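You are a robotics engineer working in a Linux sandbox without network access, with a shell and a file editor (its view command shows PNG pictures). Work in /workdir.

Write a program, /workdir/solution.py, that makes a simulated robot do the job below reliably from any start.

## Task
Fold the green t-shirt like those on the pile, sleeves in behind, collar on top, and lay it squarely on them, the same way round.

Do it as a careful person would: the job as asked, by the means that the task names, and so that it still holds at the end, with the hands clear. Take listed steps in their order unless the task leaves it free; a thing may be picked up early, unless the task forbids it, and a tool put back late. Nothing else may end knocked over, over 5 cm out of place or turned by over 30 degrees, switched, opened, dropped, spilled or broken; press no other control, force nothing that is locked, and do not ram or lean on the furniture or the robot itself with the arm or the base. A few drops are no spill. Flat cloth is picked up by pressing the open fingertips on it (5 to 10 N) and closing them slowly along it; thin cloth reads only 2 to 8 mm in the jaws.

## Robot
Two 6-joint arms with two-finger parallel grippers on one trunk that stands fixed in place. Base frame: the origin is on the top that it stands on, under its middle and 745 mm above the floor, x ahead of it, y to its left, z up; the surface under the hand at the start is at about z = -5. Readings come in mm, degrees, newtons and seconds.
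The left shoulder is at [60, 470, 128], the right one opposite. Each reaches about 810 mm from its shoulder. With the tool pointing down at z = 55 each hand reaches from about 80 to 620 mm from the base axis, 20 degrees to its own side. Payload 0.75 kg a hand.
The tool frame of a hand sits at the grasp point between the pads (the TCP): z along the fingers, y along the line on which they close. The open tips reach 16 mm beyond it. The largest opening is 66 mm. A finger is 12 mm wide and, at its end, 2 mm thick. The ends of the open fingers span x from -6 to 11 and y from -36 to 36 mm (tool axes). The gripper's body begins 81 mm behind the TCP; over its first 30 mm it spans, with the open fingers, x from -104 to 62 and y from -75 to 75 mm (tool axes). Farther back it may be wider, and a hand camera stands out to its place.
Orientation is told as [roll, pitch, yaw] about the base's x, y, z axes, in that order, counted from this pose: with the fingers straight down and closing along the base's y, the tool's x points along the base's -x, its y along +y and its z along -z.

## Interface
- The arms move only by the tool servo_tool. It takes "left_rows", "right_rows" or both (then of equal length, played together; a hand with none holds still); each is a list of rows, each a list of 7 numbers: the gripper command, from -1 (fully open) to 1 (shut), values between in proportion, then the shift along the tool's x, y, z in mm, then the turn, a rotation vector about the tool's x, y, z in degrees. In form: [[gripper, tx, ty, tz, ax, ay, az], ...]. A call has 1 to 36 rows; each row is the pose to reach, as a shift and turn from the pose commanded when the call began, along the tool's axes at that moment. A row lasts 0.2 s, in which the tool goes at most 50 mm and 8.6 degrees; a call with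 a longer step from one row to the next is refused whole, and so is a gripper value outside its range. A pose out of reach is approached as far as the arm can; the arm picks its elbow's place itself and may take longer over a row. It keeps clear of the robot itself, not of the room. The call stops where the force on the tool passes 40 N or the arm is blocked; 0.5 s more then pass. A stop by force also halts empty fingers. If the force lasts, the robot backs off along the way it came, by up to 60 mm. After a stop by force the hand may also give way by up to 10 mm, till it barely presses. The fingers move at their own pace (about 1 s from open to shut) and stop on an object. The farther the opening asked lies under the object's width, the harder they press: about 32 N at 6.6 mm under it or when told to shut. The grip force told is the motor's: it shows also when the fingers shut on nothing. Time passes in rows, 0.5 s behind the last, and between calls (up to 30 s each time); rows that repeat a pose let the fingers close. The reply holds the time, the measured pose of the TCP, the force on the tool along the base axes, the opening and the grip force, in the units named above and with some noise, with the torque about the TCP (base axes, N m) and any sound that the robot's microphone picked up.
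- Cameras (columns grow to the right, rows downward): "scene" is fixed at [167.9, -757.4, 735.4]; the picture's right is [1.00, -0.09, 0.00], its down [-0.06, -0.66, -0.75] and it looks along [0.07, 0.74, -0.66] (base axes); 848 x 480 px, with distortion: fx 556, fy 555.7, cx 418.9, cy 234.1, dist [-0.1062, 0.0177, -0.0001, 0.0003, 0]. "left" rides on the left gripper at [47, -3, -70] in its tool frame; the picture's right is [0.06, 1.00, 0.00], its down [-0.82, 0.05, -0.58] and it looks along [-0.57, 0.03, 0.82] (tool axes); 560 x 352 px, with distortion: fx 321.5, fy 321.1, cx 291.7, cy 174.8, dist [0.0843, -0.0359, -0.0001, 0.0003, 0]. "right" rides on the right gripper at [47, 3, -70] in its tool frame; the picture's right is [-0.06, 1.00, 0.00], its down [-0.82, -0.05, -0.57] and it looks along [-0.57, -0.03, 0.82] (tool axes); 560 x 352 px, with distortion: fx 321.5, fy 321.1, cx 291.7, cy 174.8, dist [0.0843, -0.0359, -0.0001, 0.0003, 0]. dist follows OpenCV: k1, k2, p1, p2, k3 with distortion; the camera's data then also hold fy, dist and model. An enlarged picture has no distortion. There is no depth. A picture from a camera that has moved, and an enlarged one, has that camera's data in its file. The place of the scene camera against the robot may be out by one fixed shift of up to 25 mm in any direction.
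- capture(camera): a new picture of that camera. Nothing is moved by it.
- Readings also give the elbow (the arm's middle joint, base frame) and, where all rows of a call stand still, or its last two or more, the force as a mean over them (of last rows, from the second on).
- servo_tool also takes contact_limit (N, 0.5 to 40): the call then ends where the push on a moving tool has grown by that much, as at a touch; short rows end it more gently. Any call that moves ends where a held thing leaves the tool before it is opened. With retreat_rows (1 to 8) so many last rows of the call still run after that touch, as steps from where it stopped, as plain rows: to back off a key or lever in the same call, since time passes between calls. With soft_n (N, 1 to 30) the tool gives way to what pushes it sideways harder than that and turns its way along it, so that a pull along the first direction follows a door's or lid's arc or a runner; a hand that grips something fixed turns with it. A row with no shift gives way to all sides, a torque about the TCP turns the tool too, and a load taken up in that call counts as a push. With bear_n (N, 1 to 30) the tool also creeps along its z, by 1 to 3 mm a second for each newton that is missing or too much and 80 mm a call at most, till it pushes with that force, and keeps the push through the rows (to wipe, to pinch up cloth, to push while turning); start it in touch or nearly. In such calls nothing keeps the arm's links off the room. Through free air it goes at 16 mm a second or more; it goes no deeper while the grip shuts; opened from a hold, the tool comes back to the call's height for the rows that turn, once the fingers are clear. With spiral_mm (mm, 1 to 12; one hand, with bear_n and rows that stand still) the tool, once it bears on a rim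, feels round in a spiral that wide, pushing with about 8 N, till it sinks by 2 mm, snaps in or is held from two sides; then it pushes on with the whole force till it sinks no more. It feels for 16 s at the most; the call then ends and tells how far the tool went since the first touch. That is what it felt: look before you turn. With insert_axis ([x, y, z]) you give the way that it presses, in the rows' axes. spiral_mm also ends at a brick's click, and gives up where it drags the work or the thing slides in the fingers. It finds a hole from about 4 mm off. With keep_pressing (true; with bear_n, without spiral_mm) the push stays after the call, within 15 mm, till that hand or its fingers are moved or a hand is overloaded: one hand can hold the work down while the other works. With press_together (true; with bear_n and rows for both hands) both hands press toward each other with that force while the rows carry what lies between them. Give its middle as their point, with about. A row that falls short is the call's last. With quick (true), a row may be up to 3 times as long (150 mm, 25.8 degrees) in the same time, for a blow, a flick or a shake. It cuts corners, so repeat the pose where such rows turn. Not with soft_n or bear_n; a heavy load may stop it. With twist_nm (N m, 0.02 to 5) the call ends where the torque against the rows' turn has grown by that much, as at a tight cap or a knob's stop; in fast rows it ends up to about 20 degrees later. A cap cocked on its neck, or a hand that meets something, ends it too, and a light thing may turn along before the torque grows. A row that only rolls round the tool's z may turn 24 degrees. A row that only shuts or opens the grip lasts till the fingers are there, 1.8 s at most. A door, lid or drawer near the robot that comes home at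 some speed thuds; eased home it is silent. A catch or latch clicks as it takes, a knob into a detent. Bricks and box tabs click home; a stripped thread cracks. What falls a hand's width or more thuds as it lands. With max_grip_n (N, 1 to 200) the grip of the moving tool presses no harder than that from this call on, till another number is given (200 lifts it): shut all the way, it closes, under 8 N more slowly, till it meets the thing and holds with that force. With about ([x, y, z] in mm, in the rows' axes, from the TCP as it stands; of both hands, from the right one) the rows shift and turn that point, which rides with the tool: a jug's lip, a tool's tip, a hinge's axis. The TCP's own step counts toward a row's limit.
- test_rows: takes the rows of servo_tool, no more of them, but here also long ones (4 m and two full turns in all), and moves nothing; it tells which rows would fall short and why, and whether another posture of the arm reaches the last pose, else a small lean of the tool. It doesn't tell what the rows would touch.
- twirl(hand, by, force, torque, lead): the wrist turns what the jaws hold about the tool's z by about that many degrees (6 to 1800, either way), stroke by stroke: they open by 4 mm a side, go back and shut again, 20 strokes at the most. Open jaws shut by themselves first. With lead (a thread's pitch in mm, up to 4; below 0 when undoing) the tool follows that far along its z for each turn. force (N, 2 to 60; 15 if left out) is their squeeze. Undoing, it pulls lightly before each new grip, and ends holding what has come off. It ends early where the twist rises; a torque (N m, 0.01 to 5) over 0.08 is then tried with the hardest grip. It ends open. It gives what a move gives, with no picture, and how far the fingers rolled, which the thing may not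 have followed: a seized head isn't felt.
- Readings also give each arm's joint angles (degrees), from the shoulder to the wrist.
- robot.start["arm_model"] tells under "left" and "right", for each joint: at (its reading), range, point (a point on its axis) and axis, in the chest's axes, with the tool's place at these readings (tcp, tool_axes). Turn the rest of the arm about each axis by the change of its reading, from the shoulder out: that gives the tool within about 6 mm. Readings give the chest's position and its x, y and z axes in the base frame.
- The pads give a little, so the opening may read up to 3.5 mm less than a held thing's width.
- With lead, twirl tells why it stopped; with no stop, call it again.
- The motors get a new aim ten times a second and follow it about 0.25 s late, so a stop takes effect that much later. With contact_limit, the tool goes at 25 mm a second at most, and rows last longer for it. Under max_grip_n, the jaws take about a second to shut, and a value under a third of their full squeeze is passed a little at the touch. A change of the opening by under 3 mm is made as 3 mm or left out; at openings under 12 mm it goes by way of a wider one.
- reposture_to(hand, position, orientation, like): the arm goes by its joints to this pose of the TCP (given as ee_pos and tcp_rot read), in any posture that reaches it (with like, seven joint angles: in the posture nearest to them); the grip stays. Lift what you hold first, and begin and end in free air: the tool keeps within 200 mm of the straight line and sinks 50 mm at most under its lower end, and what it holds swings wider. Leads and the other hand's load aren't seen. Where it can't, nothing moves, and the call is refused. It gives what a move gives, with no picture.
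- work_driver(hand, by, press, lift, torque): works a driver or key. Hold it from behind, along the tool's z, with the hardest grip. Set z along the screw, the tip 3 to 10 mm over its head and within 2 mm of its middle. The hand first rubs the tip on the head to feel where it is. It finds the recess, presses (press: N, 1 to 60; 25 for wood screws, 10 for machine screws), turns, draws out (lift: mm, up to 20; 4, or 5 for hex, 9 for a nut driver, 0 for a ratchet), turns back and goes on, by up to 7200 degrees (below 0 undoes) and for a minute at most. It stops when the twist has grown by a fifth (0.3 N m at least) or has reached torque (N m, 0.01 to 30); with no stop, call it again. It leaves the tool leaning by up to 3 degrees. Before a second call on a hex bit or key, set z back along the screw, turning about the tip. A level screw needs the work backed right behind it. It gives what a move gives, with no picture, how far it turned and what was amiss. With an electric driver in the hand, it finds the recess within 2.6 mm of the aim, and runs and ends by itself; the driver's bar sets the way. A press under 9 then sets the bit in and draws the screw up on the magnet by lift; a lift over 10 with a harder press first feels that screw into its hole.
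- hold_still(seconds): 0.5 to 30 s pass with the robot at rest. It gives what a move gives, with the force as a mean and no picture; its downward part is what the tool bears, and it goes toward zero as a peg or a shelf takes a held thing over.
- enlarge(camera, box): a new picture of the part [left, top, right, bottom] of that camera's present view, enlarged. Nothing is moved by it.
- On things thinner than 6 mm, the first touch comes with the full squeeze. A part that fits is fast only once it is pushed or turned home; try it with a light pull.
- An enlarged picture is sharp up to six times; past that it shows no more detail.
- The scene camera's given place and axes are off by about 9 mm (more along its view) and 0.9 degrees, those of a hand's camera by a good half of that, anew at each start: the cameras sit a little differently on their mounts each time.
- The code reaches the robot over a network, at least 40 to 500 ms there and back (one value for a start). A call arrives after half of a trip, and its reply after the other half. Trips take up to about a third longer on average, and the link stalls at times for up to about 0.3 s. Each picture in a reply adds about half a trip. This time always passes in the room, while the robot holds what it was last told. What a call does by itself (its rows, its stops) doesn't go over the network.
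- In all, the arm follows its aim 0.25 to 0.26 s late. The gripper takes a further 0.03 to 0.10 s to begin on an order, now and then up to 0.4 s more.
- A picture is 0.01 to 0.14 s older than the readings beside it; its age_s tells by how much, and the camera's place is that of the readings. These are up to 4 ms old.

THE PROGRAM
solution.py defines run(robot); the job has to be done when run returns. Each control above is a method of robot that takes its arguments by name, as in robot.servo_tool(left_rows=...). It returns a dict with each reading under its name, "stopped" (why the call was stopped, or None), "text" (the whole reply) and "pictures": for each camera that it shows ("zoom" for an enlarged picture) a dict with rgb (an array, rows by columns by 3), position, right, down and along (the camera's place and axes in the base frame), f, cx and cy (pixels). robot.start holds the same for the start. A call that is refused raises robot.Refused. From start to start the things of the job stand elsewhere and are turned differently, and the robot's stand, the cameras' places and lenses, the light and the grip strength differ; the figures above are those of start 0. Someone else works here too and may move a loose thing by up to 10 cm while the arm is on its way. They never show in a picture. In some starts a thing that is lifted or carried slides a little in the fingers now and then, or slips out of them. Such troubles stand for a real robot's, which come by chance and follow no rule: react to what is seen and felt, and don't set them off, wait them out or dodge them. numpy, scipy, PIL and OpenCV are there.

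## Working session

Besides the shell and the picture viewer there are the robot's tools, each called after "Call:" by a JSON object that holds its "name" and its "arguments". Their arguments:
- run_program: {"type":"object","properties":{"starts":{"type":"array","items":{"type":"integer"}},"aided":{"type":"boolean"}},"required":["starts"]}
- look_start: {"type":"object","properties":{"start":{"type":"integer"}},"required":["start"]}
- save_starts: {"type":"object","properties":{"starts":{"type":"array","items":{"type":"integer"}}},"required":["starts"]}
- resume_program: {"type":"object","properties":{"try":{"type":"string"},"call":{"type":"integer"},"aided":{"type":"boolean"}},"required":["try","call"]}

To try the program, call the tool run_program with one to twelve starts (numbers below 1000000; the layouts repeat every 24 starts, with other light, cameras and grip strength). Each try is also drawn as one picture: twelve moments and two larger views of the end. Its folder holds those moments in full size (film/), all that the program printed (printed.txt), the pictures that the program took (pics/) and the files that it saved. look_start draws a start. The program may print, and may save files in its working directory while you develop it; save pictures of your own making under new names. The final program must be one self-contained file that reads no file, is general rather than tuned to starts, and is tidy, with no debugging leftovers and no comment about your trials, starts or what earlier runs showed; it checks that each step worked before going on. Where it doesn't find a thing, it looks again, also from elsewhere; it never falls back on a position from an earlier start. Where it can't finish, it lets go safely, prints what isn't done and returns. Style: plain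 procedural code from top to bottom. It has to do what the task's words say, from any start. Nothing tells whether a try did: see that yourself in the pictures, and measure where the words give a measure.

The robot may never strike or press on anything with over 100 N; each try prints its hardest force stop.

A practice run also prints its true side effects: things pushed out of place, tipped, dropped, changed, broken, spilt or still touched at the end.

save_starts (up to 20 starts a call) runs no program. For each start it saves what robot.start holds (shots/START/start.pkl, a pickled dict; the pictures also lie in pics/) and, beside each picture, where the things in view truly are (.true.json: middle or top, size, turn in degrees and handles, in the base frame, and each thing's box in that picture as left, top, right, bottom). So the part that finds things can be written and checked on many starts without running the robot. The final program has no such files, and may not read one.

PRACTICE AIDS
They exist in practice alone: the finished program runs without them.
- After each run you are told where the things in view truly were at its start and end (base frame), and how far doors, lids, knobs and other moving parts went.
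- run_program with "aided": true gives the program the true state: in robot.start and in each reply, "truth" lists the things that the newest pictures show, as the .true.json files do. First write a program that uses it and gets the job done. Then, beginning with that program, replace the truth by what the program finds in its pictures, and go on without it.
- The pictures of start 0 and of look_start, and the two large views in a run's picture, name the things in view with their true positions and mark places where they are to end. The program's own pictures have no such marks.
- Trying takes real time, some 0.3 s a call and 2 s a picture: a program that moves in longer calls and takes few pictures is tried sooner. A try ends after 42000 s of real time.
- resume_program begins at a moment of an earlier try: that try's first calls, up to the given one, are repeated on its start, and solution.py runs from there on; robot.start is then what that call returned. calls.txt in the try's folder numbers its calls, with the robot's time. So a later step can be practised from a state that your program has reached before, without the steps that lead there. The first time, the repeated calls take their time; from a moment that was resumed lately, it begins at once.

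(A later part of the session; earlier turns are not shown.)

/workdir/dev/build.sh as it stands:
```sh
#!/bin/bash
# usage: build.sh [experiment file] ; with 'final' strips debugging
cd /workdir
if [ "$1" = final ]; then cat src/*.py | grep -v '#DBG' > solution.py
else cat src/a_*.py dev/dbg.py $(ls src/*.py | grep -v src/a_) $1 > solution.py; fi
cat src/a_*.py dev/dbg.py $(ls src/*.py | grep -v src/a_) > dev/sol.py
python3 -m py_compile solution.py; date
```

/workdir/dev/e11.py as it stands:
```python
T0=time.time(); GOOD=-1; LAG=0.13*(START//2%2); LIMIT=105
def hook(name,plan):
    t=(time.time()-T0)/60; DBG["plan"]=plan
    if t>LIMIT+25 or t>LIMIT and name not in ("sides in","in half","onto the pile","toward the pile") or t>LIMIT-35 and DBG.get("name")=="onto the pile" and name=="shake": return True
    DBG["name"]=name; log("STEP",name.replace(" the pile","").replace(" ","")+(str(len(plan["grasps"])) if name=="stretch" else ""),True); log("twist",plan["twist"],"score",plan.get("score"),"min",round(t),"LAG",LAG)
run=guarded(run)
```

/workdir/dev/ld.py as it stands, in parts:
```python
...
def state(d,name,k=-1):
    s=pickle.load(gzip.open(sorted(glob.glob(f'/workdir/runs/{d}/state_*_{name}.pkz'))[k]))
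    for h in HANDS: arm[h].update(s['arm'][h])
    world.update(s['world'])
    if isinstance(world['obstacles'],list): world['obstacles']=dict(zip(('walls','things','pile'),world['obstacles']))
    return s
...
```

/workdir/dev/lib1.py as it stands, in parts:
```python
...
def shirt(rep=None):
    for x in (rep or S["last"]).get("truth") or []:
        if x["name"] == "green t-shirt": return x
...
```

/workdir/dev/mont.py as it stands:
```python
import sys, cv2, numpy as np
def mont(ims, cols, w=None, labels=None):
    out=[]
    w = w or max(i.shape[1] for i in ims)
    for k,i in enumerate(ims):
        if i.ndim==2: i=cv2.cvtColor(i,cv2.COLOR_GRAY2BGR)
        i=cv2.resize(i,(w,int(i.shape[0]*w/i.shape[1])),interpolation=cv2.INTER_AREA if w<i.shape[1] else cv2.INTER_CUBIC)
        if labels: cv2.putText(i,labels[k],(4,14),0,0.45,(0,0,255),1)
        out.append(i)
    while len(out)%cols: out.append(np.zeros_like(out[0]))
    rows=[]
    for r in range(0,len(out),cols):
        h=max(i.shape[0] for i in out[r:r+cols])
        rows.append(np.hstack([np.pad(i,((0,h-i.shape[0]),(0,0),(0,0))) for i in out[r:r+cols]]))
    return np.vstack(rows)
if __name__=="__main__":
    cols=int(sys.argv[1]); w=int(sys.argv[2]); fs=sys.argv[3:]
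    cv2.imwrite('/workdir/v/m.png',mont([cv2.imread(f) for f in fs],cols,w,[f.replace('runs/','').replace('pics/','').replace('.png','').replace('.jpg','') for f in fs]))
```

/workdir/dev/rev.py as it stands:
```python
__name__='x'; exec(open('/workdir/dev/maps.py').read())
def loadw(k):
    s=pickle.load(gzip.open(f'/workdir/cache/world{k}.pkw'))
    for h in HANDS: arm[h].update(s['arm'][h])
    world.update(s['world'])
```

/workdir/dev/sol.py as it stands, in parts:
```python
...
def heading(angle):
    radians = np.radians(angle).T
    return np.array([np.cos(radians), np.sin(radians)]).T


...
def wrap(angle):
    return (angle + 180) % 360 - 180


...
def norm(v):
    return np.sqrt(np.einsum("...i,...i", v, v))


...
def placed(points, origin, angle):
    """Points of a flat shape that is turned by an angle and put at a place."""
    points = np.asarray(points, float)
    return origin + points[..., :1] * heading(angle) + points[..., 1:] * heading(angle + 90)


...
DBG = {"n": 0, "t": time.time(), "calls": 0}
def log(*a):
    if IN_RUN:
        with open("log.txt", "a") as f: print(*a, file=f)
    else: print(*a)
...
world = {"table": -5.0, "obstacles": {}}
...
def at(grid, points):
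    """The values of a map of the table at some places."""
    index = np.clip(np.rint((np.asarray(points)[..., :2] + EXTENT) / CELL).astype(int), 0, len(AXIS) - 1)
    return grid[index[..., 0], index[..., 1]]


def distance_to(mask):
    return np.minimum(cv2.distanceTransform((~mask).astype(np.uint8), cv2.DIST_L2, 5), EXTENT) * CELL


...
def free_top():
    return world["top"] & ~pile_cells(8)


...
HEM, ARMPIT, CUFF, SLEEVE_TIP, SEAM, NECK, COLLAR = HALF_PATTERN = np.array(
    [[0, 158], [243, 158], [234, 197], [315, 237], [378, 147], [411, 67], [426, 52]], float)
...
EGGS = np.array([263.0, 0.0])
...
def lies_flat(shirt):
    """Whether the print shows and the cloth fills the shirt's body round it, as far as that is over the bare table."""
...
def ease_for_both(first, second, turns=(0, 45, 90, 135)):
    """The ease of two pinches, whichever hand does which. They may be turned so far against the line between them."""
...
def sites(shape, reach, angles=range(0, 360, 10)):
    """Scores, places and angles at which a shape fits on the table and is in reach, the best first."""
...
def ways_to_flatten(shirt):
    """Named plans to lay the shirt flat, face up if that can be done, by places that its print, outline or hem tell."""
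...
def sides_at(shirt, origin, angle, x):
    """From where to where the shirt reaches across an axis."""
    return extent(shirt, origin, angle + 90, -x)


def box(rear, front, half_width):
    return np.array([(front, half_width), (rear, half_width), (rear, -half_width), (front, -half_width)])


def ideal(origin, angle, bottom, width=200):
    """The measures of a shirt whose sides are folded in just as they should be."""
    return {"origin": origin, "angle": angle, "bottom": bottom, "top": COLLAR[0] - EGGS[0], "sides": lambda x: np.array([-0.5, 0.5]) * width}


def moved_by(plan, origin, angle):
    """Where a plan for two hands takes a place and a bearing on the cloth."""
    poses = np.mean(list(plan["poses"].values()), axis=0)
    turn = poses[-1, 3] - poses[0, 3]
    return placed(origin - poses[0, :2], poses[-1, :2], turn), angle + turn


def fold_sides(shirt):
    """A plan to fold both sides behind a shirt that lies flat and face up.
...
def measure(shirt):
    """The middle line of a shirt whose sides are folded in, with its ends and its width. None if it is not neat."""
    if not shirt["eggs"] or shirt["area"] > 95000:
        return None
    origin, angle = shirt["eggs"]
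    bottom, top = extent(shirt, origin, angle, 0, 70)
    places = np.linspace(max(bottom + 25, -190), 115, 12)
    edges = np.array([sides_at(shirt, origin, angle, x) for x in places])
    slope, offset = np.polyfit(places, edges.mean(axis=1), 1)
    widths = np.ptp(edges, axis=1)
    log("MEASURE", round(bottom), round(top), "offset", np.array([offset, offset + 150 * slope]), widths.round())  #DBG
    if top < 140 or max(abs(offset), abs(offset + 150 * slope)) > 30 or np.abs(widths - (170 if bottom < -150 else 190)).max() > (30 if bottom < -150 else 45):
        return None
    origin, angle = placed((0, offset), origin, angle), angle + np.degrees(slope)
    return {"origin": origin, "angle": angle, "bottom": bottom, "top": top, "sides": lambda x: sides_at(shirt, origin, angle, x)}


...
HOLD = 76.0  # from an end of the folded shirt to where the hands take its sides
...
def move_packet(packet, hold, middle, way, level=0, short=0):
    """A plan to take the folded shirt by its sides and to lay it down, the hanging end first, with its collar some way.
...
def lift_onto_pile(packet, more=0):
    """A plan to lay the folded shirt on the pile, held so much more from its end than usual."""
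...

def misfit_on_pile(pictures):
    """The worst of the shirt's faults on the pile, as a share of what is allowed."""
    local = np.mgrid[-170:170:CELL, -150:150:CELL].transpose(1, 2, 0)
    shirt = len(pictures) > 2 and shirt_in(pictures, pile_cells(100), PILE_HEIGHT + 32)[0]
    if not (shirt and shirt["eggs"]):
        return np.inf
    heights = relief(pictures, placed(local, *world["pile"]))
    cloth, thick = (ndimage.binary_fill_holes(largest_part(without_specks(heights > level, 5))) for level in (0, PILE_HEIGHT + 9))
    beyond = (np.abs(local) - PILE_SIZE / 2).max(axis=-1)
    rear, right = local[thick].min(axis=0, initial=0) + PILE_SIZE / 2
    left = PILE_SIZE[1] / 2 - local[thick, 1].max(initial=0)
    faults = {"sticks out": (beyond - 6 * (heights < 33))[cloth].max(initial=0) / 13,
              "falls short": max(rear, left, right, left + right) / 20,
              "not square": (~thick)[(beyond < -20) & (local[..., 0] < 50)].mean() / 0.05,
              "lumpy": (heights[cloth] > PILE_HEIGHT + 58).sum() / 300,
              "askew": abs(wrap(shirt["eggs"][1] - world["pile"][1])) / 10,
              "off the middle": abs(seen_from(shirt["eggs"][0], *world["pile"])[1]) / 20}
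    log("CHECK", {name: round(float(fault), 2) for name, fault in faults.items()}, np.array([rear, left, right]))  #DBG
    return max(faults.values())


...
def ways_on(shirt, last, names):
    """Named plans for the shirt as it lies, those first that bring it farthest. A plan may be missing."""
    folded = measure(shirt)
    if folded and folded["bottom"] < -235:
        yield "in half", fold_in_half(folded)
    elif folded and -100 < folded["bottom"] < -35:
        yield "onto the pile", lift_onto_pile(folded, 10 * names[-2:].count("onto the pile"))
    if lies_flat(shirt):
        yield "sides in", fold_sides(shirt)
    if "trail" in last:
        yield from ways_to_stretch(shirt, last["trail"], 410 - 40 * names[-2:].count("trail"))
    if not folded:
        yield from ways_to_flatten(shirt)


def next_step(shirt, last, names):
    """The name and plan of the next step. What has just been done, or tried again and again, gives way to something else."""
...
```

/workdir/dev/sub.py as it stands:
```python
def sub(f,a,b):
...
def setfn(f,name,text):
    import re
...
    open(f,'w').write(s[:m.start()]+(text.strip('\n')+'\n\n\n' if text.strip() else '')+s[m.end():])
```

```bash
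cd /workdir; cat dev/sub.py; cat dev/ideal.py; cat dev/meas.py; cat dev/t_onto.py; ls cache | head -50; ls runs | tail -15
```

```text
def sub(f,a,b):
    f='/workdir/'+(f if '/' in f else 'src/'+f+'.py'); s=open(f).read(); assert s.count(a)==1,(f,a,s.count(a)); open(f,'w').write(s.replace(a,b))
def setfn(f,name,text):
    import re
    f='/workdir/'+(f if '/' in f else 'src/'+f+'.py'); s=open(f).read(); m=re.search(r'^def '+name+r'\(.*?(?=^\S|\Z)',s,re.S|re.M); assert m,(f,name)
    open(f,'w').write(s[:m.start()]+(text.strip('\n')+'\n\n\n' if text.strip() else '')+s[m.end():])
# ideal.py worlds(3,12,..|all) reps [v] : plans the whole job on idealised cloth; draws the last chain of each world if v
__name__='x'; exec(open('/workdir/dev/rev.py').read())
import collections, multiprocessing as mp
def load(k):
    if os.path.exists(f'/workdir/cache/world{k}.pkw'): loadw(k)
    else:
        d=sorted(f for f in glob.glob(f'/workdir/runs/*_start{k}') if glob.glob(f+'/state_*_shirt.pkz'))[-1].split('/')[-1]; state(d,'shirt',0); o=world['obstacles']
        if int(d[:3])<33: o['things']=(np.maximum(o['things'][0]-22,0),150)
        o['pile']=distance_to(pile_cells(0)),48
    for key in [k for k in world if isinstance(k,tuple)]: del world[key]
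def mk(polys,eggs=None):
    m=np.zeros(GRID.shape[:2],np.uint8)
    for p in polys: cv2.fillPoly(m,[((np.array(p)[:,::-1]+EXTENT)/CELL).astype(np.int32)],1)
    m=largest_part((m>0)&SEEN())
    return dict(mask=m,outline=outline_of(m),middle=GRID[m].mean(0),outside=distance_to(m),room=distance_to(~SEEN()),area=m.sum()*4,eggs=eggs,print=np.tile(eggs[0],(99,1)) if eggs else np.zeros((0,2)))
SEEN=getattr(sol,'in_sight',free_top)
_lf=sol.lay_flat
def lf(grasps,pair,side,spare):
    p=_lf(grasps,pair,side,spare); return p and dict(p,pair=pair,side=side)
sol.lay_flat=lf; S={}; sol.lies_face_up=lambda s,l:S['up']
def rec(sh):
    if S.get('lie') is None or sh['area']>113000 and sh['eggs']: return None
    lie,miss=refined(sh,S['lie'],1 if len(S['lie'])>3 else .1); return lie if miss<6 else None
sol.recognise=rec; sol.find_hem=lambda sh:None
def from_lie(): l=S['lie']; return mk(layers_of(l),(on_table(EGGS,l),l[2]) if S['up'] and len(l)==3 else None)
def fit2(a,b): t=bearing(b[0]-b[1])-bearing(a[0]-a[1]); return placed(-a.mean(0),b.mean(0),t),t
def chain_(k,seed,ims=None):
    R=np.random.default_rng(seed); S.clear(); pl=world['pile']; c=np.array([100,-190*np.sign(pl[0][1])])
    sh=mk([c+90*heading(np.arange(0,360,30)+seed)]); last={}; names=[]; out=[]
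    while len(names)<9:
        t=time.time(); L=[]; sol.log=lambda *a:L.append(' '.join(map(str,a))); WHY.clear()
        try: name,p=sol.next_step(sh,last,names)
        except Trouble: name,p='NONE',None
        out.append(f"{name.split()[0]}{len(p['grasps']) if name=='stretch' else ''}({round(p['twist']) if p else ''},{round(p.get('score',0)) if p else ''},{time.time()-t:.0f}s)")
        if ims is not None:
            im,px=mapim(); cv2.polylines(im,[np.array([px(q) for q in sh['outline']])],True,(0,90,0),3)
            for h,w in p['poses'].items() if p else (): col=(255,0,255) if h=='left' else (255,128,0); cv2.polylines(im,[np.array([px(q) for q in w])],False,col,3); cv2.circle(im,px(w[0]),7,col,-1)
            ims.append((im[140:640,200:700],f'{k} {name}'))
        if not p or names and (name=='shake' or len(p['grasps'])==1): return out+['FAILED',str(dict(WHY.most_common(9))).replace("'","")]+[l for l in L if l[:4] in('OPTI','CHOR')]
        names.append(name); last=dict(p,name=name); a,b=(np.array([w[i][:2] for w in p['poses'].values()]) for i in (0,-1)); b=b+R.normal(0,5,b.shape)
        if name=='shake': sh=mk([placed([(10,20),(-380,90),(-480,0),(-380,-90),(10,-20)],b[0],p['trail'])]); continue
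        if name=='onto the pile': return out
        if name in('stretch','again'):
            if name=='stretch': S.update(up=R.random()<.5); first=R.integers(2)
            else: m0=np.sign(S['lie'][3]); first=int(norm(a-on_table(HEM*[1,-m0],S['lie'])).argmin())
            for m in (1,-1):
                ch=np.array([HEM,SLEEVE_TIP*MIRROR])*[1,m]; o,t=fit2(ch,b[[first,1-first]]); n=wrap(bearing(ch[1]-ch[0])-90*m)
                if (placed(EGGS,o,t)-b.mean(0))@(p['middle']-b.mean(0))>0: break
            if name=='again' and np.sign(n)!=m0: S['up']=not S['up']
            S['lie']=np.r_[o,t,n,ch[0]@heading(n)]; sh=from_lie()
        elif 'pair' in p:
            t=bearing(b[0]-b[1])-90; t+=180*(heading(t)@(b.mean(0)-p['middle'])<0); t-=bearing(p['pair'][0]-p['pair'][1])-90
            S.update(lie=np.r_[placed(-p['pair'].mean(0),b.mean(0),t),t],up=S['up']==(p['side']>0)); sh=from_lie()
        else:
            o,t=fit2(a,b); e=placed(sh['eggs'][0],o,t),sh['eggs'][1]+t; S['lie']=None
            sh=mk([placed(box(-263 if name=='sides in' else -66,160,88 if name=='sides in' else 95),*e)],e)
    return out+['LONG']
exec(open('/workdir/dev/why.py').read())
def job(k):
    load(k); ims=[] if len(sys.argv)>3 else None; r=[chain_(k,s,ims) for s in eval(sys.argv[2])]
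    for o in r: print(k,*o,flush=True)
    return ims
if len(sys.argv)>2:
    K=[3,12,15,18,25,30,32,34,35,38,40,41,44,46,47,0,1,2,4,5,6,7,9,13,19,21] if sys.argv[1]=='all' else eval(sys.argv[1]+',')
    if len(sys.argv)>3: I=sum(map(job,K),[]); show([i[0] for i in I],7,250,[i[1] for i in I])
    else:
        for i in (0,1):
            if os.fork()==0: list(map(job,K[i::2])); os._exit(0)
        os.wait(); os.wait()
# meas.py RUNS : strip -> packet measures
import sys,glob,re,numpy as np
for r in sys.argv[1:]:
  for d in sorted(glob.glob(f'/workdir/runs/{r}_start*')):
    out=''
    for b in open(d+'/log.txt').read().split('\nSTEP ')[1:]:
        n=b.split()[0]
        if n in('sidesin','inhalf','aside','onto') and 'RESULT True' in b:
            m=re.findall(r'^MEASURE (\S+) (\S+) offset \[(.*?)\] \[(.*?)\]',b,re.M); c=re.findall(r"^CHECK (\{.*\})",b,re.M)
            if n=='sidesin': out+='\n'+d.split('start')[1]
            if n=='onto': c=eval(c[0]) if c else {'-':9}; k=max(c,key=c.get); out+=f' | ONTO {k} {c[k]}'
            elif m: o,w=(np.array(v.split(),float) for v in m[0][2:]); out+=f' | {m[0][0]} {m[0][1]} off {o[0]:.0f},{o[1]:.0f} w {w.min():.0f}-{w.max():.0f} ({w[0]:.0f},{w[5]:.0f},{w[10]:.0f})'
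            else: out+=' | none'
    print(out,end='')
# t_onto.py worlds : where can a packet lie for the transfer to be plannable
import sys; A=sys.argv[1:]; sys.argv=sys.argv[:1]
exec(open('/workdir/dev/ideal.py').read())
ims=[]
for k in eval(A[0]+','):
    load(k); im,px=mapim(); R=np.random.default_rng(0); n=ok=0; WHY.clear(); t=time.time(); room=depth_in(free_top())
    while n<int(A[1]):
        c=R.uniform((-600,-500),(600,500)); a=R.uniform(-180,180)
        if at(room,placed(box(-115,115,95),c,a)).min()<10: continue
        if ease_for_both(*(placed([(40,y)],c,a) for y in (-60,60)),[0])[0]<-40: continue
        n+=1; p=sol.lift_onto_pile(sol.ideal(c-47*heading(a),a,-66)); ok+=bool(p)
        cv2.arrowedLine(im,px(c),px(c+50*heading(a)),(0,150,0) if p else (255,0,0),2,tipLength=.3)
    print(k,np.round(world['pile'][0]),round(world['pile'][1]),ok,n,round(time.time()-t),dict(WHY.most_common(9)))
    cv2.arrowedLine(im,px(world['pile'][0]),px(world['pile'][0]+90*heading(world['pile'][1])),(0,0,255),3)
    ims.append((im[140:740,150:750],str(k)))
show([i[0] for i in ims],4,400,[i[1] for i in ims])
011_start0_00.pkz
011_start0_01.pkz
011_start0_02.pkz
011_start0_03.pkz
011_start12_00.pkz
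011_start12_01.pkz
011_start12_02.pkz
011_start12_03.pkz
011_start13_00.pkz
011_start13_01.pkz
011_start13_02.pkz
011_start13_03.pkz
011_start16_00.pkz
011_start16_01.pkz
011_start16_02.pkz
011_start16_03.pkz
011_start19_00.pkz
011_start19_01.pkz
011_start19_02.pkz
011_start19_03.pkz
011_start21_00.pkz
011_start21_01.pkz
011_start21_02.pkz
011_start21_03.pkz
011_start23_00.pkz
011_start23_01.pkz
011_start23_02.pkz
011_start23_03.pkz
011_start2_00.pkz
011_start2_01.pkz
011_start2_02.pkz
011_start2_03.pkz
011_start3_00.pkz
011_start3_01.pkz
011_start3_02.pkz
011_start3_03.pkz
011_start4_00.pkz
011_start4_01.pkz
011_start4_02.pkz
011_start4_03.pkz
011_start5_00.pkz
011_start5_01.pkz
011_start5_02.pkz
011_start5_03.pkz
013_start0_00.pkz
013_start0_01.pkz
013_start0_02.pkz
013_start0_03.pkz
013_start0_04.pkz
013_start0_05.pkz
039_start33
040_start33
041_start48
041_start49
041_start51
041_start54
041_start56
041_start58
041_start59
041_start60
041_start62
041_start64
041_start65
041_start70
042_start33
```

```bash
cd /workdir; export OMP_NUM_THREADS=1; timeout 100 python3 dev/meas.py 041 | cut -c1-230
```

```text
48 | -260 169 off 14,15 w 175-180 (177,180,177) | -58 163 off 17,23 w 176-193 (180,187,190) | ONTO - 9
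49 | -262 173 off -8,-14 w 154-177 (174,154,175) | -61 166 off -15,-14 w 160-203 (160,183,202) | ONTO - 9
51 | -261 171 off -16,-44 w 177-189 (189,185,177)
56 | -263 159 off 2,-10 w 141-167 (167,142,155) | -63 160 off 2,-4 w 142-189 (142,164,189)
56 | none
58 | -263 168 off -4,-4 w 150-161 (157,160,153) | -56 160 off 2,7 w 162-193 (162,183,192) | ONTO - 9
59 | none
62 | -251 170 off -4,-13 w 150-169 (150,169,162) | -65 166 off -8,-8 w 160-176 (162,169,169) | ONTO - 9
64 | -269 162 off 8,-2 w 159-171 (171,163,161) | -68 161 off 11,3 w 166-195 (166,187,181) | ONTO - 9
65 | -268 170 off -2,-13 w 157-166 (161,164,159) | -54 168 off -4,-17 w 159-173 (159,165,173) | ONTO - 9
70 | -265 169 off -3,-8 w 158-169 (168,164,167) | -55 168 off -3,-8 w 164-197 (164,184,196) | ONTO - 9
```

```bash
cd /workdir; export OMP_NUM_THREADS=1; cat dev/strips.py; cat dev/sum.sh; dev/sum.sh 041 | cut -c1-420
```

```text
# strips.py RUN : near/far edge of each strip (from the hands' end line), at hem and shoulder; then flare of half fold with its leans
exec(open('/workdir/dev/ld.py').read())
import re
sol.log=lambda *a:None
for d in sorted(glob.glob(f'runs/{sys.argv[1]}_start*')):
    B=open(d+'/log.txt').read().split('\nSTATE')
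    pl=lambda b:[np.array(v.split(),float) for v in re.findall(r'\[(.*?)\]',re.findall(r'^PLAN.*',b,re.M)[0])]
    for k,b in enumerate(B[:-1]):
        if 'STEP sidesin' not in b or 'RESULT True' not in b: continue
        s0=state(d[5:],'shirt',k-1)['shirt']; s=state(d[5:],'shirt',k)['shirt']; P=pl(b)
        o,a=P[1][:2],bearing(P[3][:2]-P[1][:2]); sg=np.sign(seen_from(s['middle'],o,a)[1]); e=[np.sort(sg*sides_at(s,o,a,x)).round().astype(int).tolist() for x in (30,200,330)]
        ln=lambda p,a:(seen_from(p[4:],0,a)*[1,sg]).round().astype(int).tolist(); a0=bearing(P[2][:2]-P[0][:2])
        out=f"{d[-2:]}:{k} flat {[round(np.ptp(sides_at(s0,*s0['eggs'],x))) for x in (-230,-90)]} edges {e} egg {round(sg*seen_from(s['eggs'][0],o,a)[1]) if s['eggs'] else 0} lean {ln(P[0],a0)}{ln(P[1],a)} {ln(P[2],a0)}{ln(P[3],a)}"
        if k+2<len(B) and 'STEP inhalf' in B[k+1]:
            p=state(d[5:],'shirt',k+1)['shirt']; Q=pl(B[k+1]); w=lambda s:np.ptp(sides_at(s,*s['eggs'],85)) if s['eggs'] else 0
            out+=f" flare {round(w(p)-w(s))} grip {[float(v) for v in dict(re.findall(r'play t=\S+ (.) .* w (\S+)',B[k+1].split('RESULT')[0])).values()]} {[ln(q,a)[1] for q in Q]}"
        print(out.replace(', ',','))
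#!/bin/bash
date; for d in runs/$1_start*; do echo "== ${d#*start}: $(grep -E '^(STEP|RESULT|FIT|[A-Za-z._]*(Error|Trouble|Refused))' $d/log.txt | sed -E 's/^FIT.*\] ([0-9]+\.[0-9]).*/[\1]/; s/STEP //; s/RESULT True//; s/RESULT False/FAIL/; s/OPTIONS up (.).* over (.)[a-z]* \{.*/u\1o\2/; s/ True//' | tr '\n' ' ' | tr -s ' ')"; done
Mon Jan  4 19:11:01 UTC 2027
== 48: shake FAIL shake stretch2 shake stretch2 [4.5] hem [14.9] [9.3] shoulders [13.3] edge sidesin inhalf onto Trouble cut off 
== 49: shake trail stretch2 [5.1] leftside sidesin inhalf onto shake trail stretch2 shake trail stretch2 Trouble cut off 
== 51: shake stretch2 [7.3] rightside FAIL [7.8] leftside [15.7] shake stretch2 shake stretch2 sidesin shake stretch2 shake stretch2 [7.7] shoulders sidesin FAIL sidesin FAIL Trouble cut off 
== 54: shake FAIL shake trail stretch2 edge [14.6] shake trail stretch2 shake trail trail trail shake Trouble cut off 
== 56: shake stretch2 edge [13.4] shoulders [14.8] hem FAIL [15.3] hem FAIL [13.7] hem FAIL [13.3] leftside sidesin inhalf shake stretch2 edge sidesin shake Trouble cut off 
== 58: shake trail stretch2 [3.7] hem sidesin inhalf onto Trouble cut off 
== 59: shake trail stretch2 [15.2] leftside sidesin shake stretch2 shake stretch2 [5.3] hem [14.3] shoulders [11.4] Trouble cut off 
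== 60: shake FAIL shake trail stretch2 edge Trouble the shirt is not to be found within reach on the table 
== 62: shake trail stretch2 edge [4.1] again [5.0] rightside sidesin inhalf onto Trouble cut off 
== 64: shake FAIL shake FAIL shake stretch2 [11.3] shake stretch2 shake stretch2 [8.7] shoulders sidesin inhalf onto Trouble cut off 
== 65: shake FAIL shake stretch2 edge [6.9] shoulders [17.0] hem sidesin inhalf onto Trouble cut off 
== 70: shake trail trail stretch2 shake stretch2 [4.1] hem [4.0] shoulders [15.8] hem sidesin inhalf onto Trouble cut off 
```

```bash
cd /workdir; export OMP_NUM_THREADS=1; cat dev/ld.py; cat > dev/cover.py <<'EOF'
# cover.py RUNS : cover before each "sides in", and what came of it
exec(open('/workdir/dev/ld.py').read())
import re
sol.log=lambda *a:None; rows=[]
for r in sys.argv[1:]:
  for d in sorted(glob.glob(f'runs/{r}_start*')):
    B=open(d+'/log.txt').read().split('\nSTATE')
    for k,b in enumerate(B[:-1]):
        if 'STEP sidesin' not in b or 'RESULT True' not in b: continue
        s=state(d[5:],'shirt',k-1)['shirt']; s['room']=distance_to(~free_top()); sol.lies_flat(s)
        prev=re.findall(r'STEP (\S+)',B[k-1]); out=f"{DBG['flat'][1]:.3f} {d[5:8]}.{d.split('start')[1]}:{k} {prev[0] if prev else ''} {[round(np.ptp(sides_at(s,*s['eggs'],x))) for x in (-230,-90)]}"
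        for bb in B[k+1:k+3]:
            m=re.findall(r'^MEASURE (\S+) (\S+) offset \[(.*?)\] \[(.*?)\]',bb,re.M)
            if m: o,w=(np.array(v.split(),float) for v in m[0][2:]); out+=f' | {m[0][0]} {m[0][1]} off {o[0]:.0f},{o[1]:.0f} w {w.min():.0f}-{w.max():.0f}'
        rows.append(out)
print('\n'.join(sorted(rows)))
EOF
dev/build.sh dev/e11.py; timeout 500 python3 dev/cover.py 037 041
```

```text
import sys; sys.path.insert(0,'/workdir/dev')
import sol
from sol import *
from mont import mont
import gzip, glob
def pic(d,i): return pickle.load(open(f'/workdir/runs/{d}/p{i:03d}.pkl','rb'))
def state(d,name,k=-1):
    s=pickle.load(gzip.open(sorted(glob.glob(f'/workdir/runs/{d}/state_*_{name}.pkz'))[k]))
    for h in HANDS: arm[h].update(s['arm'][h])
    world.update(s['world'])
    if isinstance(world['obstacles'],list): world['obstacles']=dict(zip(('walls','things','pile'),world['obstacles']))
    return s
def show(ims,cols,w=None,labels=None): cv2.imwrite('/workdir/v/m.png',mont([np.ascontiguousarray(i[...,::-1]) if i.ndim==3 else i for i in ims],cols,w,labels))
def topview(im): return np.ascontiguousarray(im[::-1,::-1])
def ortho(P,mid,half=320,res=1.6,h=5):
    a=np.arange(half,-half,-res); G=above(np.stack(np.meshgrid(a+mid[0],a+mid[1],indexing='ij'),-1),h)
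    out=np.zeros(G.shape,np.uint8); best=np.full(G.shape[:2],1e9)
    for p in P:
        im,ok=on_map(p,p['rgb'],G); c=camera_pose(p)[0]; d=np.where(ok,norm(G[...,:2]-c[:2])+3*np.maximum(0,15-cv2.distanceTransform(ok.astype(np.uint8),cv2.DIST_L2,3))*10,2e9); m=d<best; out[m]=im[m]; best[m]=d[m]
    px=lambda p:(int((mid[1]+half-p[1])/res),int((mid[0]+half-p[0])/res))
    return out,px
def tr(s):
    t=[x for x in s['truth'] if x['name']=='green t-shirt']; return t[0] if t else None
def draw_state(d,k,half=320,res=1.6,line=False,name='shirt'):
    s=state(d,name,k); sh=s['shirt']; im,px=ortho([pic(d,i) for i in sh['pictures']],sh['middle'],half,res)
    if line: cv2.polylines(im,[np.array([px(p) for p in sh['outline']])],True,(255,0,255),1)
    t=tr(s)
    if t:
        for c,p in zip('hHsSn',t['own_corners']+[t['neck']]): cv2.circle(im,px(p),2,(255,0,0),-1); cv2.putText(im,c,px(p),0,0.5,(255,0,0),1)
    return im,px,s
def nstates(d,name='shirt'): return len(glob.glob(f'/workdir/runs/{d}/state_*_{name}.pkz'))
def reshirt(d,k):
    s=state(d,'shirt',k); return shirt_in([pic(d,i) for i in s['shirt']['pictures']],free_top())[0]
def draw_lie(im,px,lie):
    for l,c in zip(layers_of(lie),itertools.cycle(((255,255,0),(0,255,255),(255,0,255)))): cv2.polylines(im,[np.array([px(p) for p in l])],True,c,1)
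def cached(pat): 
    for f in sorted(glob.glob(f'/workdir/cache/{pat}.pkz')):
        c=pickle.load(gzip.open(f)); m=c['shirt']['middle']; c['shirt']['area']=c['shirt']['mask'].sum()*4; c['px']=lambda p,m=m:(int((m[1]+320-p[1])/1.6),int((m[0]+320-p[0])/1.6)); yield c
def marks(c):
    im=c['im'].copy(); t=c['truth']
    for ch,p in zip('hHsSn',t['own_corners']+[t['neck']] if t else []): cv2.circle(im,c['px'](p),2,(255,0,0),-1); cv2.putText(im,ch,c['px'](p),0,0.5,(255,0,0),1)
    return im
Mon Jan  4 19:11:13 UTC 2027
0.882 037.43:6 hem [282, 289] | -261 153 off 6,-13 w 155-174 | -80 152 off 19,18 w 165-238
0.891 041.56:9 leftside [276, 317] | -263 159 off 2,-10 w 141-167 | -63 160 off 2,-4 w 142-189
0.897 037.33:16 shoulders [290, 299] | -263 178 off -9,-7 w 183-209
0.897 041.62:7 rightside [274, 305] | -251 170 off -4,-13 w 150-169 | -65 166 off -8,-8 w 160-176
0.900 037.29:9 shoulders [309, 303] | -263 163 off 7,15 w 174-188 | -68 156 off -1,5 w 179-202
0.903 041.51:9 stretch2 [36, 220] | -261 171 off -16,-44 w 177-189
0.909 037.42:10 shoulders [299, 308] | -262 164 off -1,13 w 168-176 | -64 164 off 0,1 w 171-213
0.911 037.33:11 shoulders [305, 299] | -268 165 off 1,6 w 166-204
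0.919 037.39:7 shoulders [306, 304] | -266 167 off -4,-9 w 169-173 | -66 163 off -10,-3 w 180-209
0.921 037.29:16 shoulders [301, 304] | -277 160 off -2,7 w 133-158 | -229 145 off -2,52 w 80-199
0.921 041.65:7 hem [288, 313] | -268 170 off -2,-13 w 157-166 | -54 168 off -4,-17 w 159-173
0.925 037.31:6 shoulders [296, 299] | -272 151 off 15,-11 w 161-178 | -86 148 off 11,-4 w 166-191
0.927 037.27:5 shoulders [290, 302] | -268 156 off 7,17 w 148-183 | -69 167 off 6,2 w 168-197
0.928 041.56:14 edge [307, 306]
0.929 037.39:13 shoulders [303, 303] | -262 163 off 0,5 w 154-183 | -72 162 off 4,4 w 179-199
0.930 037.31:18 shoulders [299, 302] | -269 163 off -14,-15 w 159-176 | -66 163 off -15,-18 w 167-198
0.932 041.64:10 shoulders [309, 303] | -269 162 off 8,-2 w 159-171 | -68 161 off 11,3 w 166-195
0.934 037.28:4 edge [277, 301] | -261 164 off 5,3 w 168-184 | -67 160 off 11,10 w 182-208
0.935 041.59:5 leftside [196, 300]
0.936 037.26:8 edge [296, 308] | -261 171 off 9,12 w 172-188 | -60 162 off 2,3 w 181-207
0.939 041.49:5 leftside [228, 312] | -262 173 off -8,-14 w 154-177 | -61 166 off -15,-14 w 160-203
0.941 037.43:10 edge [286, 300] | -269 154 off 9,6 w 148-180 | -75 157 off -7,-9 w 177-221
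0.942 037.37:17 shoulders [305, 303] | -269 174 off -5,4 w 180-195 | -56 163 off -9,-20 w 191-226
0.947 041.48:9 edge [294, 311] | -260 169 off 14,15 w 175-180 | -58 163 off 17,23 w 176-193
0.952 037.33:4 hem [305, 309] | -270 163 off -3,3 w 165-174 | -72 162 off 12,24 w 185-212
0.952 037.45:6 hem [301, 315] | -264 172 off 3,-6 w 165-192 | -52 166 off -2,-1 w 178-220
0.955 037.28:13 shoulders [309, 309] | -268 166 off -5,-9 w 167-180 | -62 159 off -6,-8 w 174-193
0.956 037.26:16 leftside [300, 317] | -267 167 off 6,4 w 161-165 | -63 155 off 6,6 w 163-191
0.958 041.70:10 hem [304, 311] | -265 169 off -3,-8 w 158-169 | -55 168 off -3,-8 w 164-197
0.960 037.37:9 hem [293, 312] | -280 160 off -3,-4 w 165-179 | -68 162 off -7,-11 w 175-195
0.965 041.58:5 hem [312, 319] | -263 168 off -4,-4 w 150-161 | -56 160 off 2,7 w 162-193
```

```bash
cd /workdir; export OMP_NUM_THREADS=1; cat > /tmp/e.py <<'EOF'
exec(open('/workdir/dev/sub.py').read())
setfn('g_shirt','lies_flat','''
def flatness(shirt):
    """The share of the body round the print that the cloth fills, in all or near the hem, as far as it is over the bare table."""
    if not shirt["eggs"]:
        return 0
    body = np.mgrid[0:SEAM[0]:5, -HEM[1]:HEM[1]:5].T.reshape(-1, 2)
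    places = placed(body - EGGS, *shirt["eggs"])
    filled, shown = at(shirt["mask"], places), at(shirt["room"], places) > 4
    near_hem = shown & (np.abs(body[:, 0] - 40) < 16)
    return min(filled[shown].mean(), filled[near_hem].sum() / max(near_hem.sum(), 1) + 0.02)
''')
sub('i_fold','''    if top < 140 or max(abs(offset), abs(offset + 150 * slope)) > 30 or np.abs(widths - (170 if bottom < -150 else 190)).max() > (30 if bottom < -150 else 45):
''','''    if top < 150 or max(abs(offset), abs(offset + 150 * slope)) > 19 or np.abs(widths - (170 if bottom < -150 else 184)).max() > 26:
''')
sub('j_main','''    if lies_flat(shirt):
        yield "sides in", fold_sides(shirt)
''','''    flat, wanted = flatness(shirt), 0.915 if "stretch" in names[-3:] else 0.87
    log("FLAT", flat)  #DBG
    if flat > wanted:
        yield "sides in", fold_sides(shirt)
''')
sub('j_main','''        yield from ways_to_flatten(shirt)
''','''        yield from ways_to_flatten(shirt)
    if 0.87 < flat < wanted:
        yield "sides in", fold_sides(shirt)
''')
sub('dev/cover.py','sol.lies_flat(s)','DBG["flat"]=0,sol.flatness(s)')
EOF
python3 /tmp/e.py; dev/build.sh dev/e11.py; timeout 200 python3 dev/cover.py 037 041 | cut -c1-42 | paste - - ; grep -n lies_flat src/*.py dev/*.py | head
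```

```text
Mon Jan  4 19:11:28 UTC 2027
0.292 041.51:9 stretch2 [36, 220] | -261 1	0.678 041.56:9 leftside [276, 317] | -263 
0.875 041.62:7 rightside [274, 305] | -251	0.877 037.43:6 hem [282, 289] | -261 153 o
0.888 037.28:4 edge [277, 301] | -261 164 	0.893 037.33:16 shoulders [290, 299] | -26
0.900 037.29:9 shoulders [309, 303] | -263	0.904 037.43:10 edge [286, 300] | -269 154
0.906 041.65:7 hem [288, 313] | -268 170 o	0.909 037.42:10 shoulders [299, 308] | -26
0.911 037.33:11 shoulders [305, 299] | -26	0.919 037.39:7 shoulders [306, 304] | -266
0.921 037.29:16 shoulders [301, 304] | -27	0.922 037.31:6 shoulders [296, 299] | -272
0.923 037.27:5 shoulders [290, 302] | -268	0.926 041.64:10 shoulders [309, 303] | -26
0.928 041.56:14 edge [307, 306]	0.929 037.39:13 shoulders [303, 303] | -26
0.930 037.31:18 shoulders [299, 302] | -26	0.935 041.59:5 leftside [196, 300]
0.936 037.26:8 edge [296, 308] | -261 171 	0.939 041.49:5 leftside [228, 312] | -262 
0.942 037.37:17 shoulders [305, 303] | -26	0.944 037.33:4 hem [305, 309] | -270 163 o
0.944 037.37:9 hem [293, 312] | -280 160 o	0.944 041.48:9 edge [294, 311] | -260 169 
0.952 037.45:6 hem [301, 315] | -264 172 o	0.955 037.28:13 shoulders [309, 309] | -26
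0.956 037.26:16 leftside [300, 317] | -267	0.958 041.70:10 hem [304, 311] | -265 169 
0.965 041.58:5 hem [312, 319] | -263 168 o	
```

```bash
cd /workdir; export OMP_NUM_THREADS=1; timeout 570 python3 dev/ideal.py all "range(1)" | cut -c1-330
```

```text
12 shake(55,0,3s) stretch2(70,-102,3s) shoulders(55,-86,5s) sides(10,-64,9s) in(30,0,1s) shake(55,0,0s) FAILED {lpinch: 13, all: 13, mast: 2, r: 1}
3 shake(55,0,3s) stretch2(20,-4,2s) again(10,-50,4s) shoulders(55,-59,3s) sides(20,-24,8s) in(30,0,1s) onto(10,0,1s)
15 shake(55,0,4s) stretch2(30,-25,3s) shoulders(70,-120,4s) sides(20,-36,4s) in(30,0,1s) onto(20,0,1s)
25 shake(40,0,3s) stretch2(30,63,3s) again(55,69,9s) shoulders(55,-11,6s) sides(40,-10,8s) in(30,0,1s) onto(30,0,1s)
32 shake(40,0,3s) stretch2(20,68,2s) again(55,59,12s) shoulders(40,63,11s) sides(20,51,9s) in(10,0,1s) onto(10,0,1s)
18 shake(40,0,3s) stretch2(40,-12,3s) again(10,-36,6s) shoulders(55,-49,4s) collar(40,-71,53s) shake(40,0,22s) FAILED {arms: 786, r: 313, all: 252, lpinch: 210, mast: 96, l: 67, rpinch: 2} CHORD 1 -198.79632873343996 146.02318043900883 [-159.  150.] CHORD -1 -263.9512858944024 147.07309056103742 [-159.  150.] OPTION shoulders 1 
35 shake(55,0,4s) stretch2(55,68,3s) again(30,77,14s) shoulders(55,39,10s) sides(40,37,5s) in(30,0,0s) onto(10,0,1s)
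30 shake(55,0,4s) stretch2(10,77,3s) again(40,70,31s) shoulders(20,72,25s) sides(20,66,12s) in(10,0,1s) onto(20,0,1s)
40 shake(40,0,4s) stretch2(20,47,3s) again(55,54,16s) shoulders(30,50,13s) sides(30,28,8s) in(30,0,1s) onto(30,0,1s)
34 shake(30,0,4s) stretch2(30,61,3s) again(40,55,12s) shoulders(55,16,9s) sides(40,32,4s) in(30,0,0s) onto(20,0,1s)
44 shake(40,0,4s) stretch2(40,11,3s) again(40,46,8s) shoulders(55,-33,5s) sides(40,-45,23s) in(30,0,1s) onto(70,0,1s)
38 shake(55,0,4s) stretch2(40,67,3s) again(30,63,14s) shoulders(55,13,10s) sides(40,7,8s) in(40,0,1s) onto(0,0,1s)
47 shake(40,0,4s) stretch2(30,-30,4s) again(40,2,9s) shoulders(55,-29,4s) sides(30,-74,17s) in(40,0,0s) onto(85,0,5s)
41 shake(55,0,4s) stretch2(10,70,3s) again(55,64,4s) shoulders(30,62,2s) sides(30,55,6s) in(20,0,1s) onto(0,0,2s)
1 shake(40,0,4s) stretch2(30,70,3s) again(30,79,19s) shoulders(55,33,15s) sides(40,32,5s) in(10,0,1s) onto(20,0,1s)
4 shake(85,0,4s) stretch2(20,71,3s) again(20,76,4s) shoulders(55,23,14s) sides(40,35,5s) in(30,0,1s) onto(0,0,1s)
46 shake(55,0,4s) stretch2(0,83,3s) again(40,77,31s) shoulders(20,74,25s) sides(20,67,16s) in(20,0,1s) onto(30,0,1s)
0 shake(85,0,4s) stretch2(10,83,3s) again(30,77,5s) shoulders(30,59,5s) sides(30,54,13s) in(30,0,1s) onto(0,0,1s)
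6 shake(85,0,4s) stretch2(30,81,3s) again(30,80,32s) shoulders(30,71,25s) sides(30,54,17s) in(40,0,1s) onto(20,0,1s)
2 shake(40,0,4s) stretch2(0,84,3s) again(20,81,6s) shoulders(20,75,28s) sides(20,71,13s) in(20,0,1s) onto(20,0,1s)
9 shake(55,0,4s) stretch2(30,69,3s) again(30,74,11s) shoulders(55,16,8s) sides(40,20,7s) in(30,0,1s) onto(10,0,1s)
5 shake(40,0,3s) stretch2(10,72,3s) again(55,68,25s) shoulders(40,68,22s) sides(40,54,7s) in(20,0,1s) onto(0,0,1s)
7 shake(40,0,4s) stretch2(10,71,3s) again(30,76,18s) shoulders(30,64,4s) sides(30,55,8s) in(30,0,1s) onto(0,0,1s)
19 shake(85,0,4s) stretch2(0,84,3s) again(30,79,27s) shoulders(20,76,25s) sides(10,57,19s) in(20,0,1s) onto(30,0,1s)
```

```bash
cd /workdir; export OMP_NUM_THREADS=1; cat > /tmp/e.py <<'EOF'
exec(open('/workdir/dev/sub.py').read())
sub('i_fold','''def misfit_on_pile(pictures):''','''def move_aside(packet):
    """A plan to lay the folded shirt elsewhere on the table, from where the hands get it onto the pile."""
    (middle, way), length = world["pile"], packet["top"] - packet["bottom"]

    def reach(put):
        return 2 * ease_for_both(put((40, 60)), put((40, -60)), [0]) - norm(put((0, 0)) - middle) / 10

    turns = wrap(way - packet["angle"]) * np.linspace(0, 1, 5)[:, None] + (-25, 0, 25)
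    for _, place, angle in itertools.islice(sites(box(-length / 2, length / 2, 130), reach, packet["angle"] + turns.ravel()), 60):
        plan = move_packet(packet, HOLD, place, angle) or move_packet(packet, -HOLD, place, angle)
        if plan and lift_onto_pile(ideal(*moved_by(plan, packet["origin"], packet["angle"]), packet["bottom"])):
            return plan
    return None


def misfit_on_pile(pictures):''')
sub('j_main','''names[-2:].count("onto the pile"))
''','''names[-2:].count("onto the pile"))
        yield "aside", move_aside(folded)
''')
sub('dev/e11.py','"toward the pile"','"aside"')
sub('dev/t_onto.py','''ok+=bool(p)
''','''ok+=bool(p); t1=time.time(); q=not p and len(A)>2 and sol.move_aside(sol.ideal(c-47*heading(a),a,-66)); q is False or print(bool(q),round(time.time()-t1),end='; ')
''')
sub('dev/t_onto.py','if p else (255,0,0)','if p else (0,0,255) if q else (255,0,0)')
EOF
python3 /tmp/e.py; dev/build.sh dev/e11.py; timeout 560 python3 dev/t_onto.py 25,12,3,47 10 a
```

```text
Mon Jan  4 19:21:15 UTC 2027
```

```bash
cd /workdir; export OMP_NUM_THREADS=1; (timeout 240 python3 -u dev/t_onto.py 25 6 a > /tmp/a1.txt 2>&1 &); timeout 240 python3 -u dev/t_onto.py 12 6 a; cat /tmp/a1.txt
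```

```text
False 51; False 84; False 40; True 10; False 21; False 1; 25 [  45. -215.] -34 3 6 38 {'rpinch': 1036, 'all': 1036, 'mast': 44, 'r': 24, 'l': 18, 'arms': 2}
```

```bash
cd /workdir; export OMP_NUM_THREADS=1; cat dev/why.py; (timeout 300 python3 -u dev/t_onto.py 12,3 40 > /tmp/a1.txt 2>&1; cp v/m.png v/m2.png) & timeout 400 python3 dev/ideal.py 12 "range(1)" v | cut -c1-400; cp v/m.png v/m1.png; wait; cat /tmp/a1.txt
```

```text
# exec after ld.py: counts why plan_carry fails
import collections
WHY=collections.Counter(); _pa=sol.poses_along
def _wrap(n,key):
    f=getattr(sol,n)
    def g(*a,**k):
        r=f(*a,**k)
        if not r: WHY[key(*a)]+=1
        return r
    setattr(sol,n,g)
def _stop(h,pose,stops):
    st=np.array(stops)[:,None]; c=(clearance(h,posture(h,joined(st+(0,0,0,pose[3]),placed(placed(LEANS,pose[4:],pose[3]),0,st[...,3]))))>8).any(1); return h[0]+(str(c.argmin()) if not c.all() else _leg(h,pose,stops))
_wrap('passes_mast',lambda *a:'mast'); _wrap('poses_along',_stop if os.environ.get('WHY') else lambda h,*a:h[0]); _wrap('arms_apart',lambda *a:'arms'); _wrap('pinch_poses',lambda h,g:h[0]+'pinch'); _wrap('plan_carry',lambda *a:'all')
def _leg(h,pose,stops):
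    n=0
    while n<len(stops) and _pa(h,pose,stops[:n+1]): n+=1
    a=_pa(h,pose,stops[:n])[-1] if n else pose; st=np.array(stops[n]); g=joined(st+(0,0,0,pose[3]),placed(placed(LEANS,pose[4:],pose[3]),0,st[3])); g=g[clearance(h,posture(h,g))>8][0]
    J=sol.JOINT_RANGE; sol.JOINT_RANGE=np.array([[-999,999]]*6); q=posture(h,np.linspace(a,g,7)); sol.JOINT_RANGE=J
    bad=[f'q{j+1}{"<" if (q[:,j]<J[j,0]).any() else ">"}' for j in range(6) if (q[:,j]!=q[:,j].clip(*J[j])).any()]+[f'q{j+1}jump' for j in range(6) if np.abs(np.diff(q[:,j])).max()>60]
    return f'{n}:'+(bad[0].replace('q6<','q6').replace('q6>','q6').replace('q6jump','q6') if bad else 'hit')
12 shake(55,0,4s) stretch2(70,-102,3s) shoulders(55,-86,6s) sides(10,-64,10s) in(30,0,1s) shake(55,0,2s) FAILED {all: 349, lpinch: 346, mast: 29, r: 1}
12 [-56. 210.] 220 6 40 17 {'mast': 300, 'all': 224, 'lpinch': 203, 'r': 94, 'l': 75, 'rpinch': 19, 'arms': 2}
3 [ 42. 217.] 204 8 40 15 {'all': 342, 'lpinch': 326, 'mast': 145, 'r': 62, 'l': 40, 'rpinch': 9}
```

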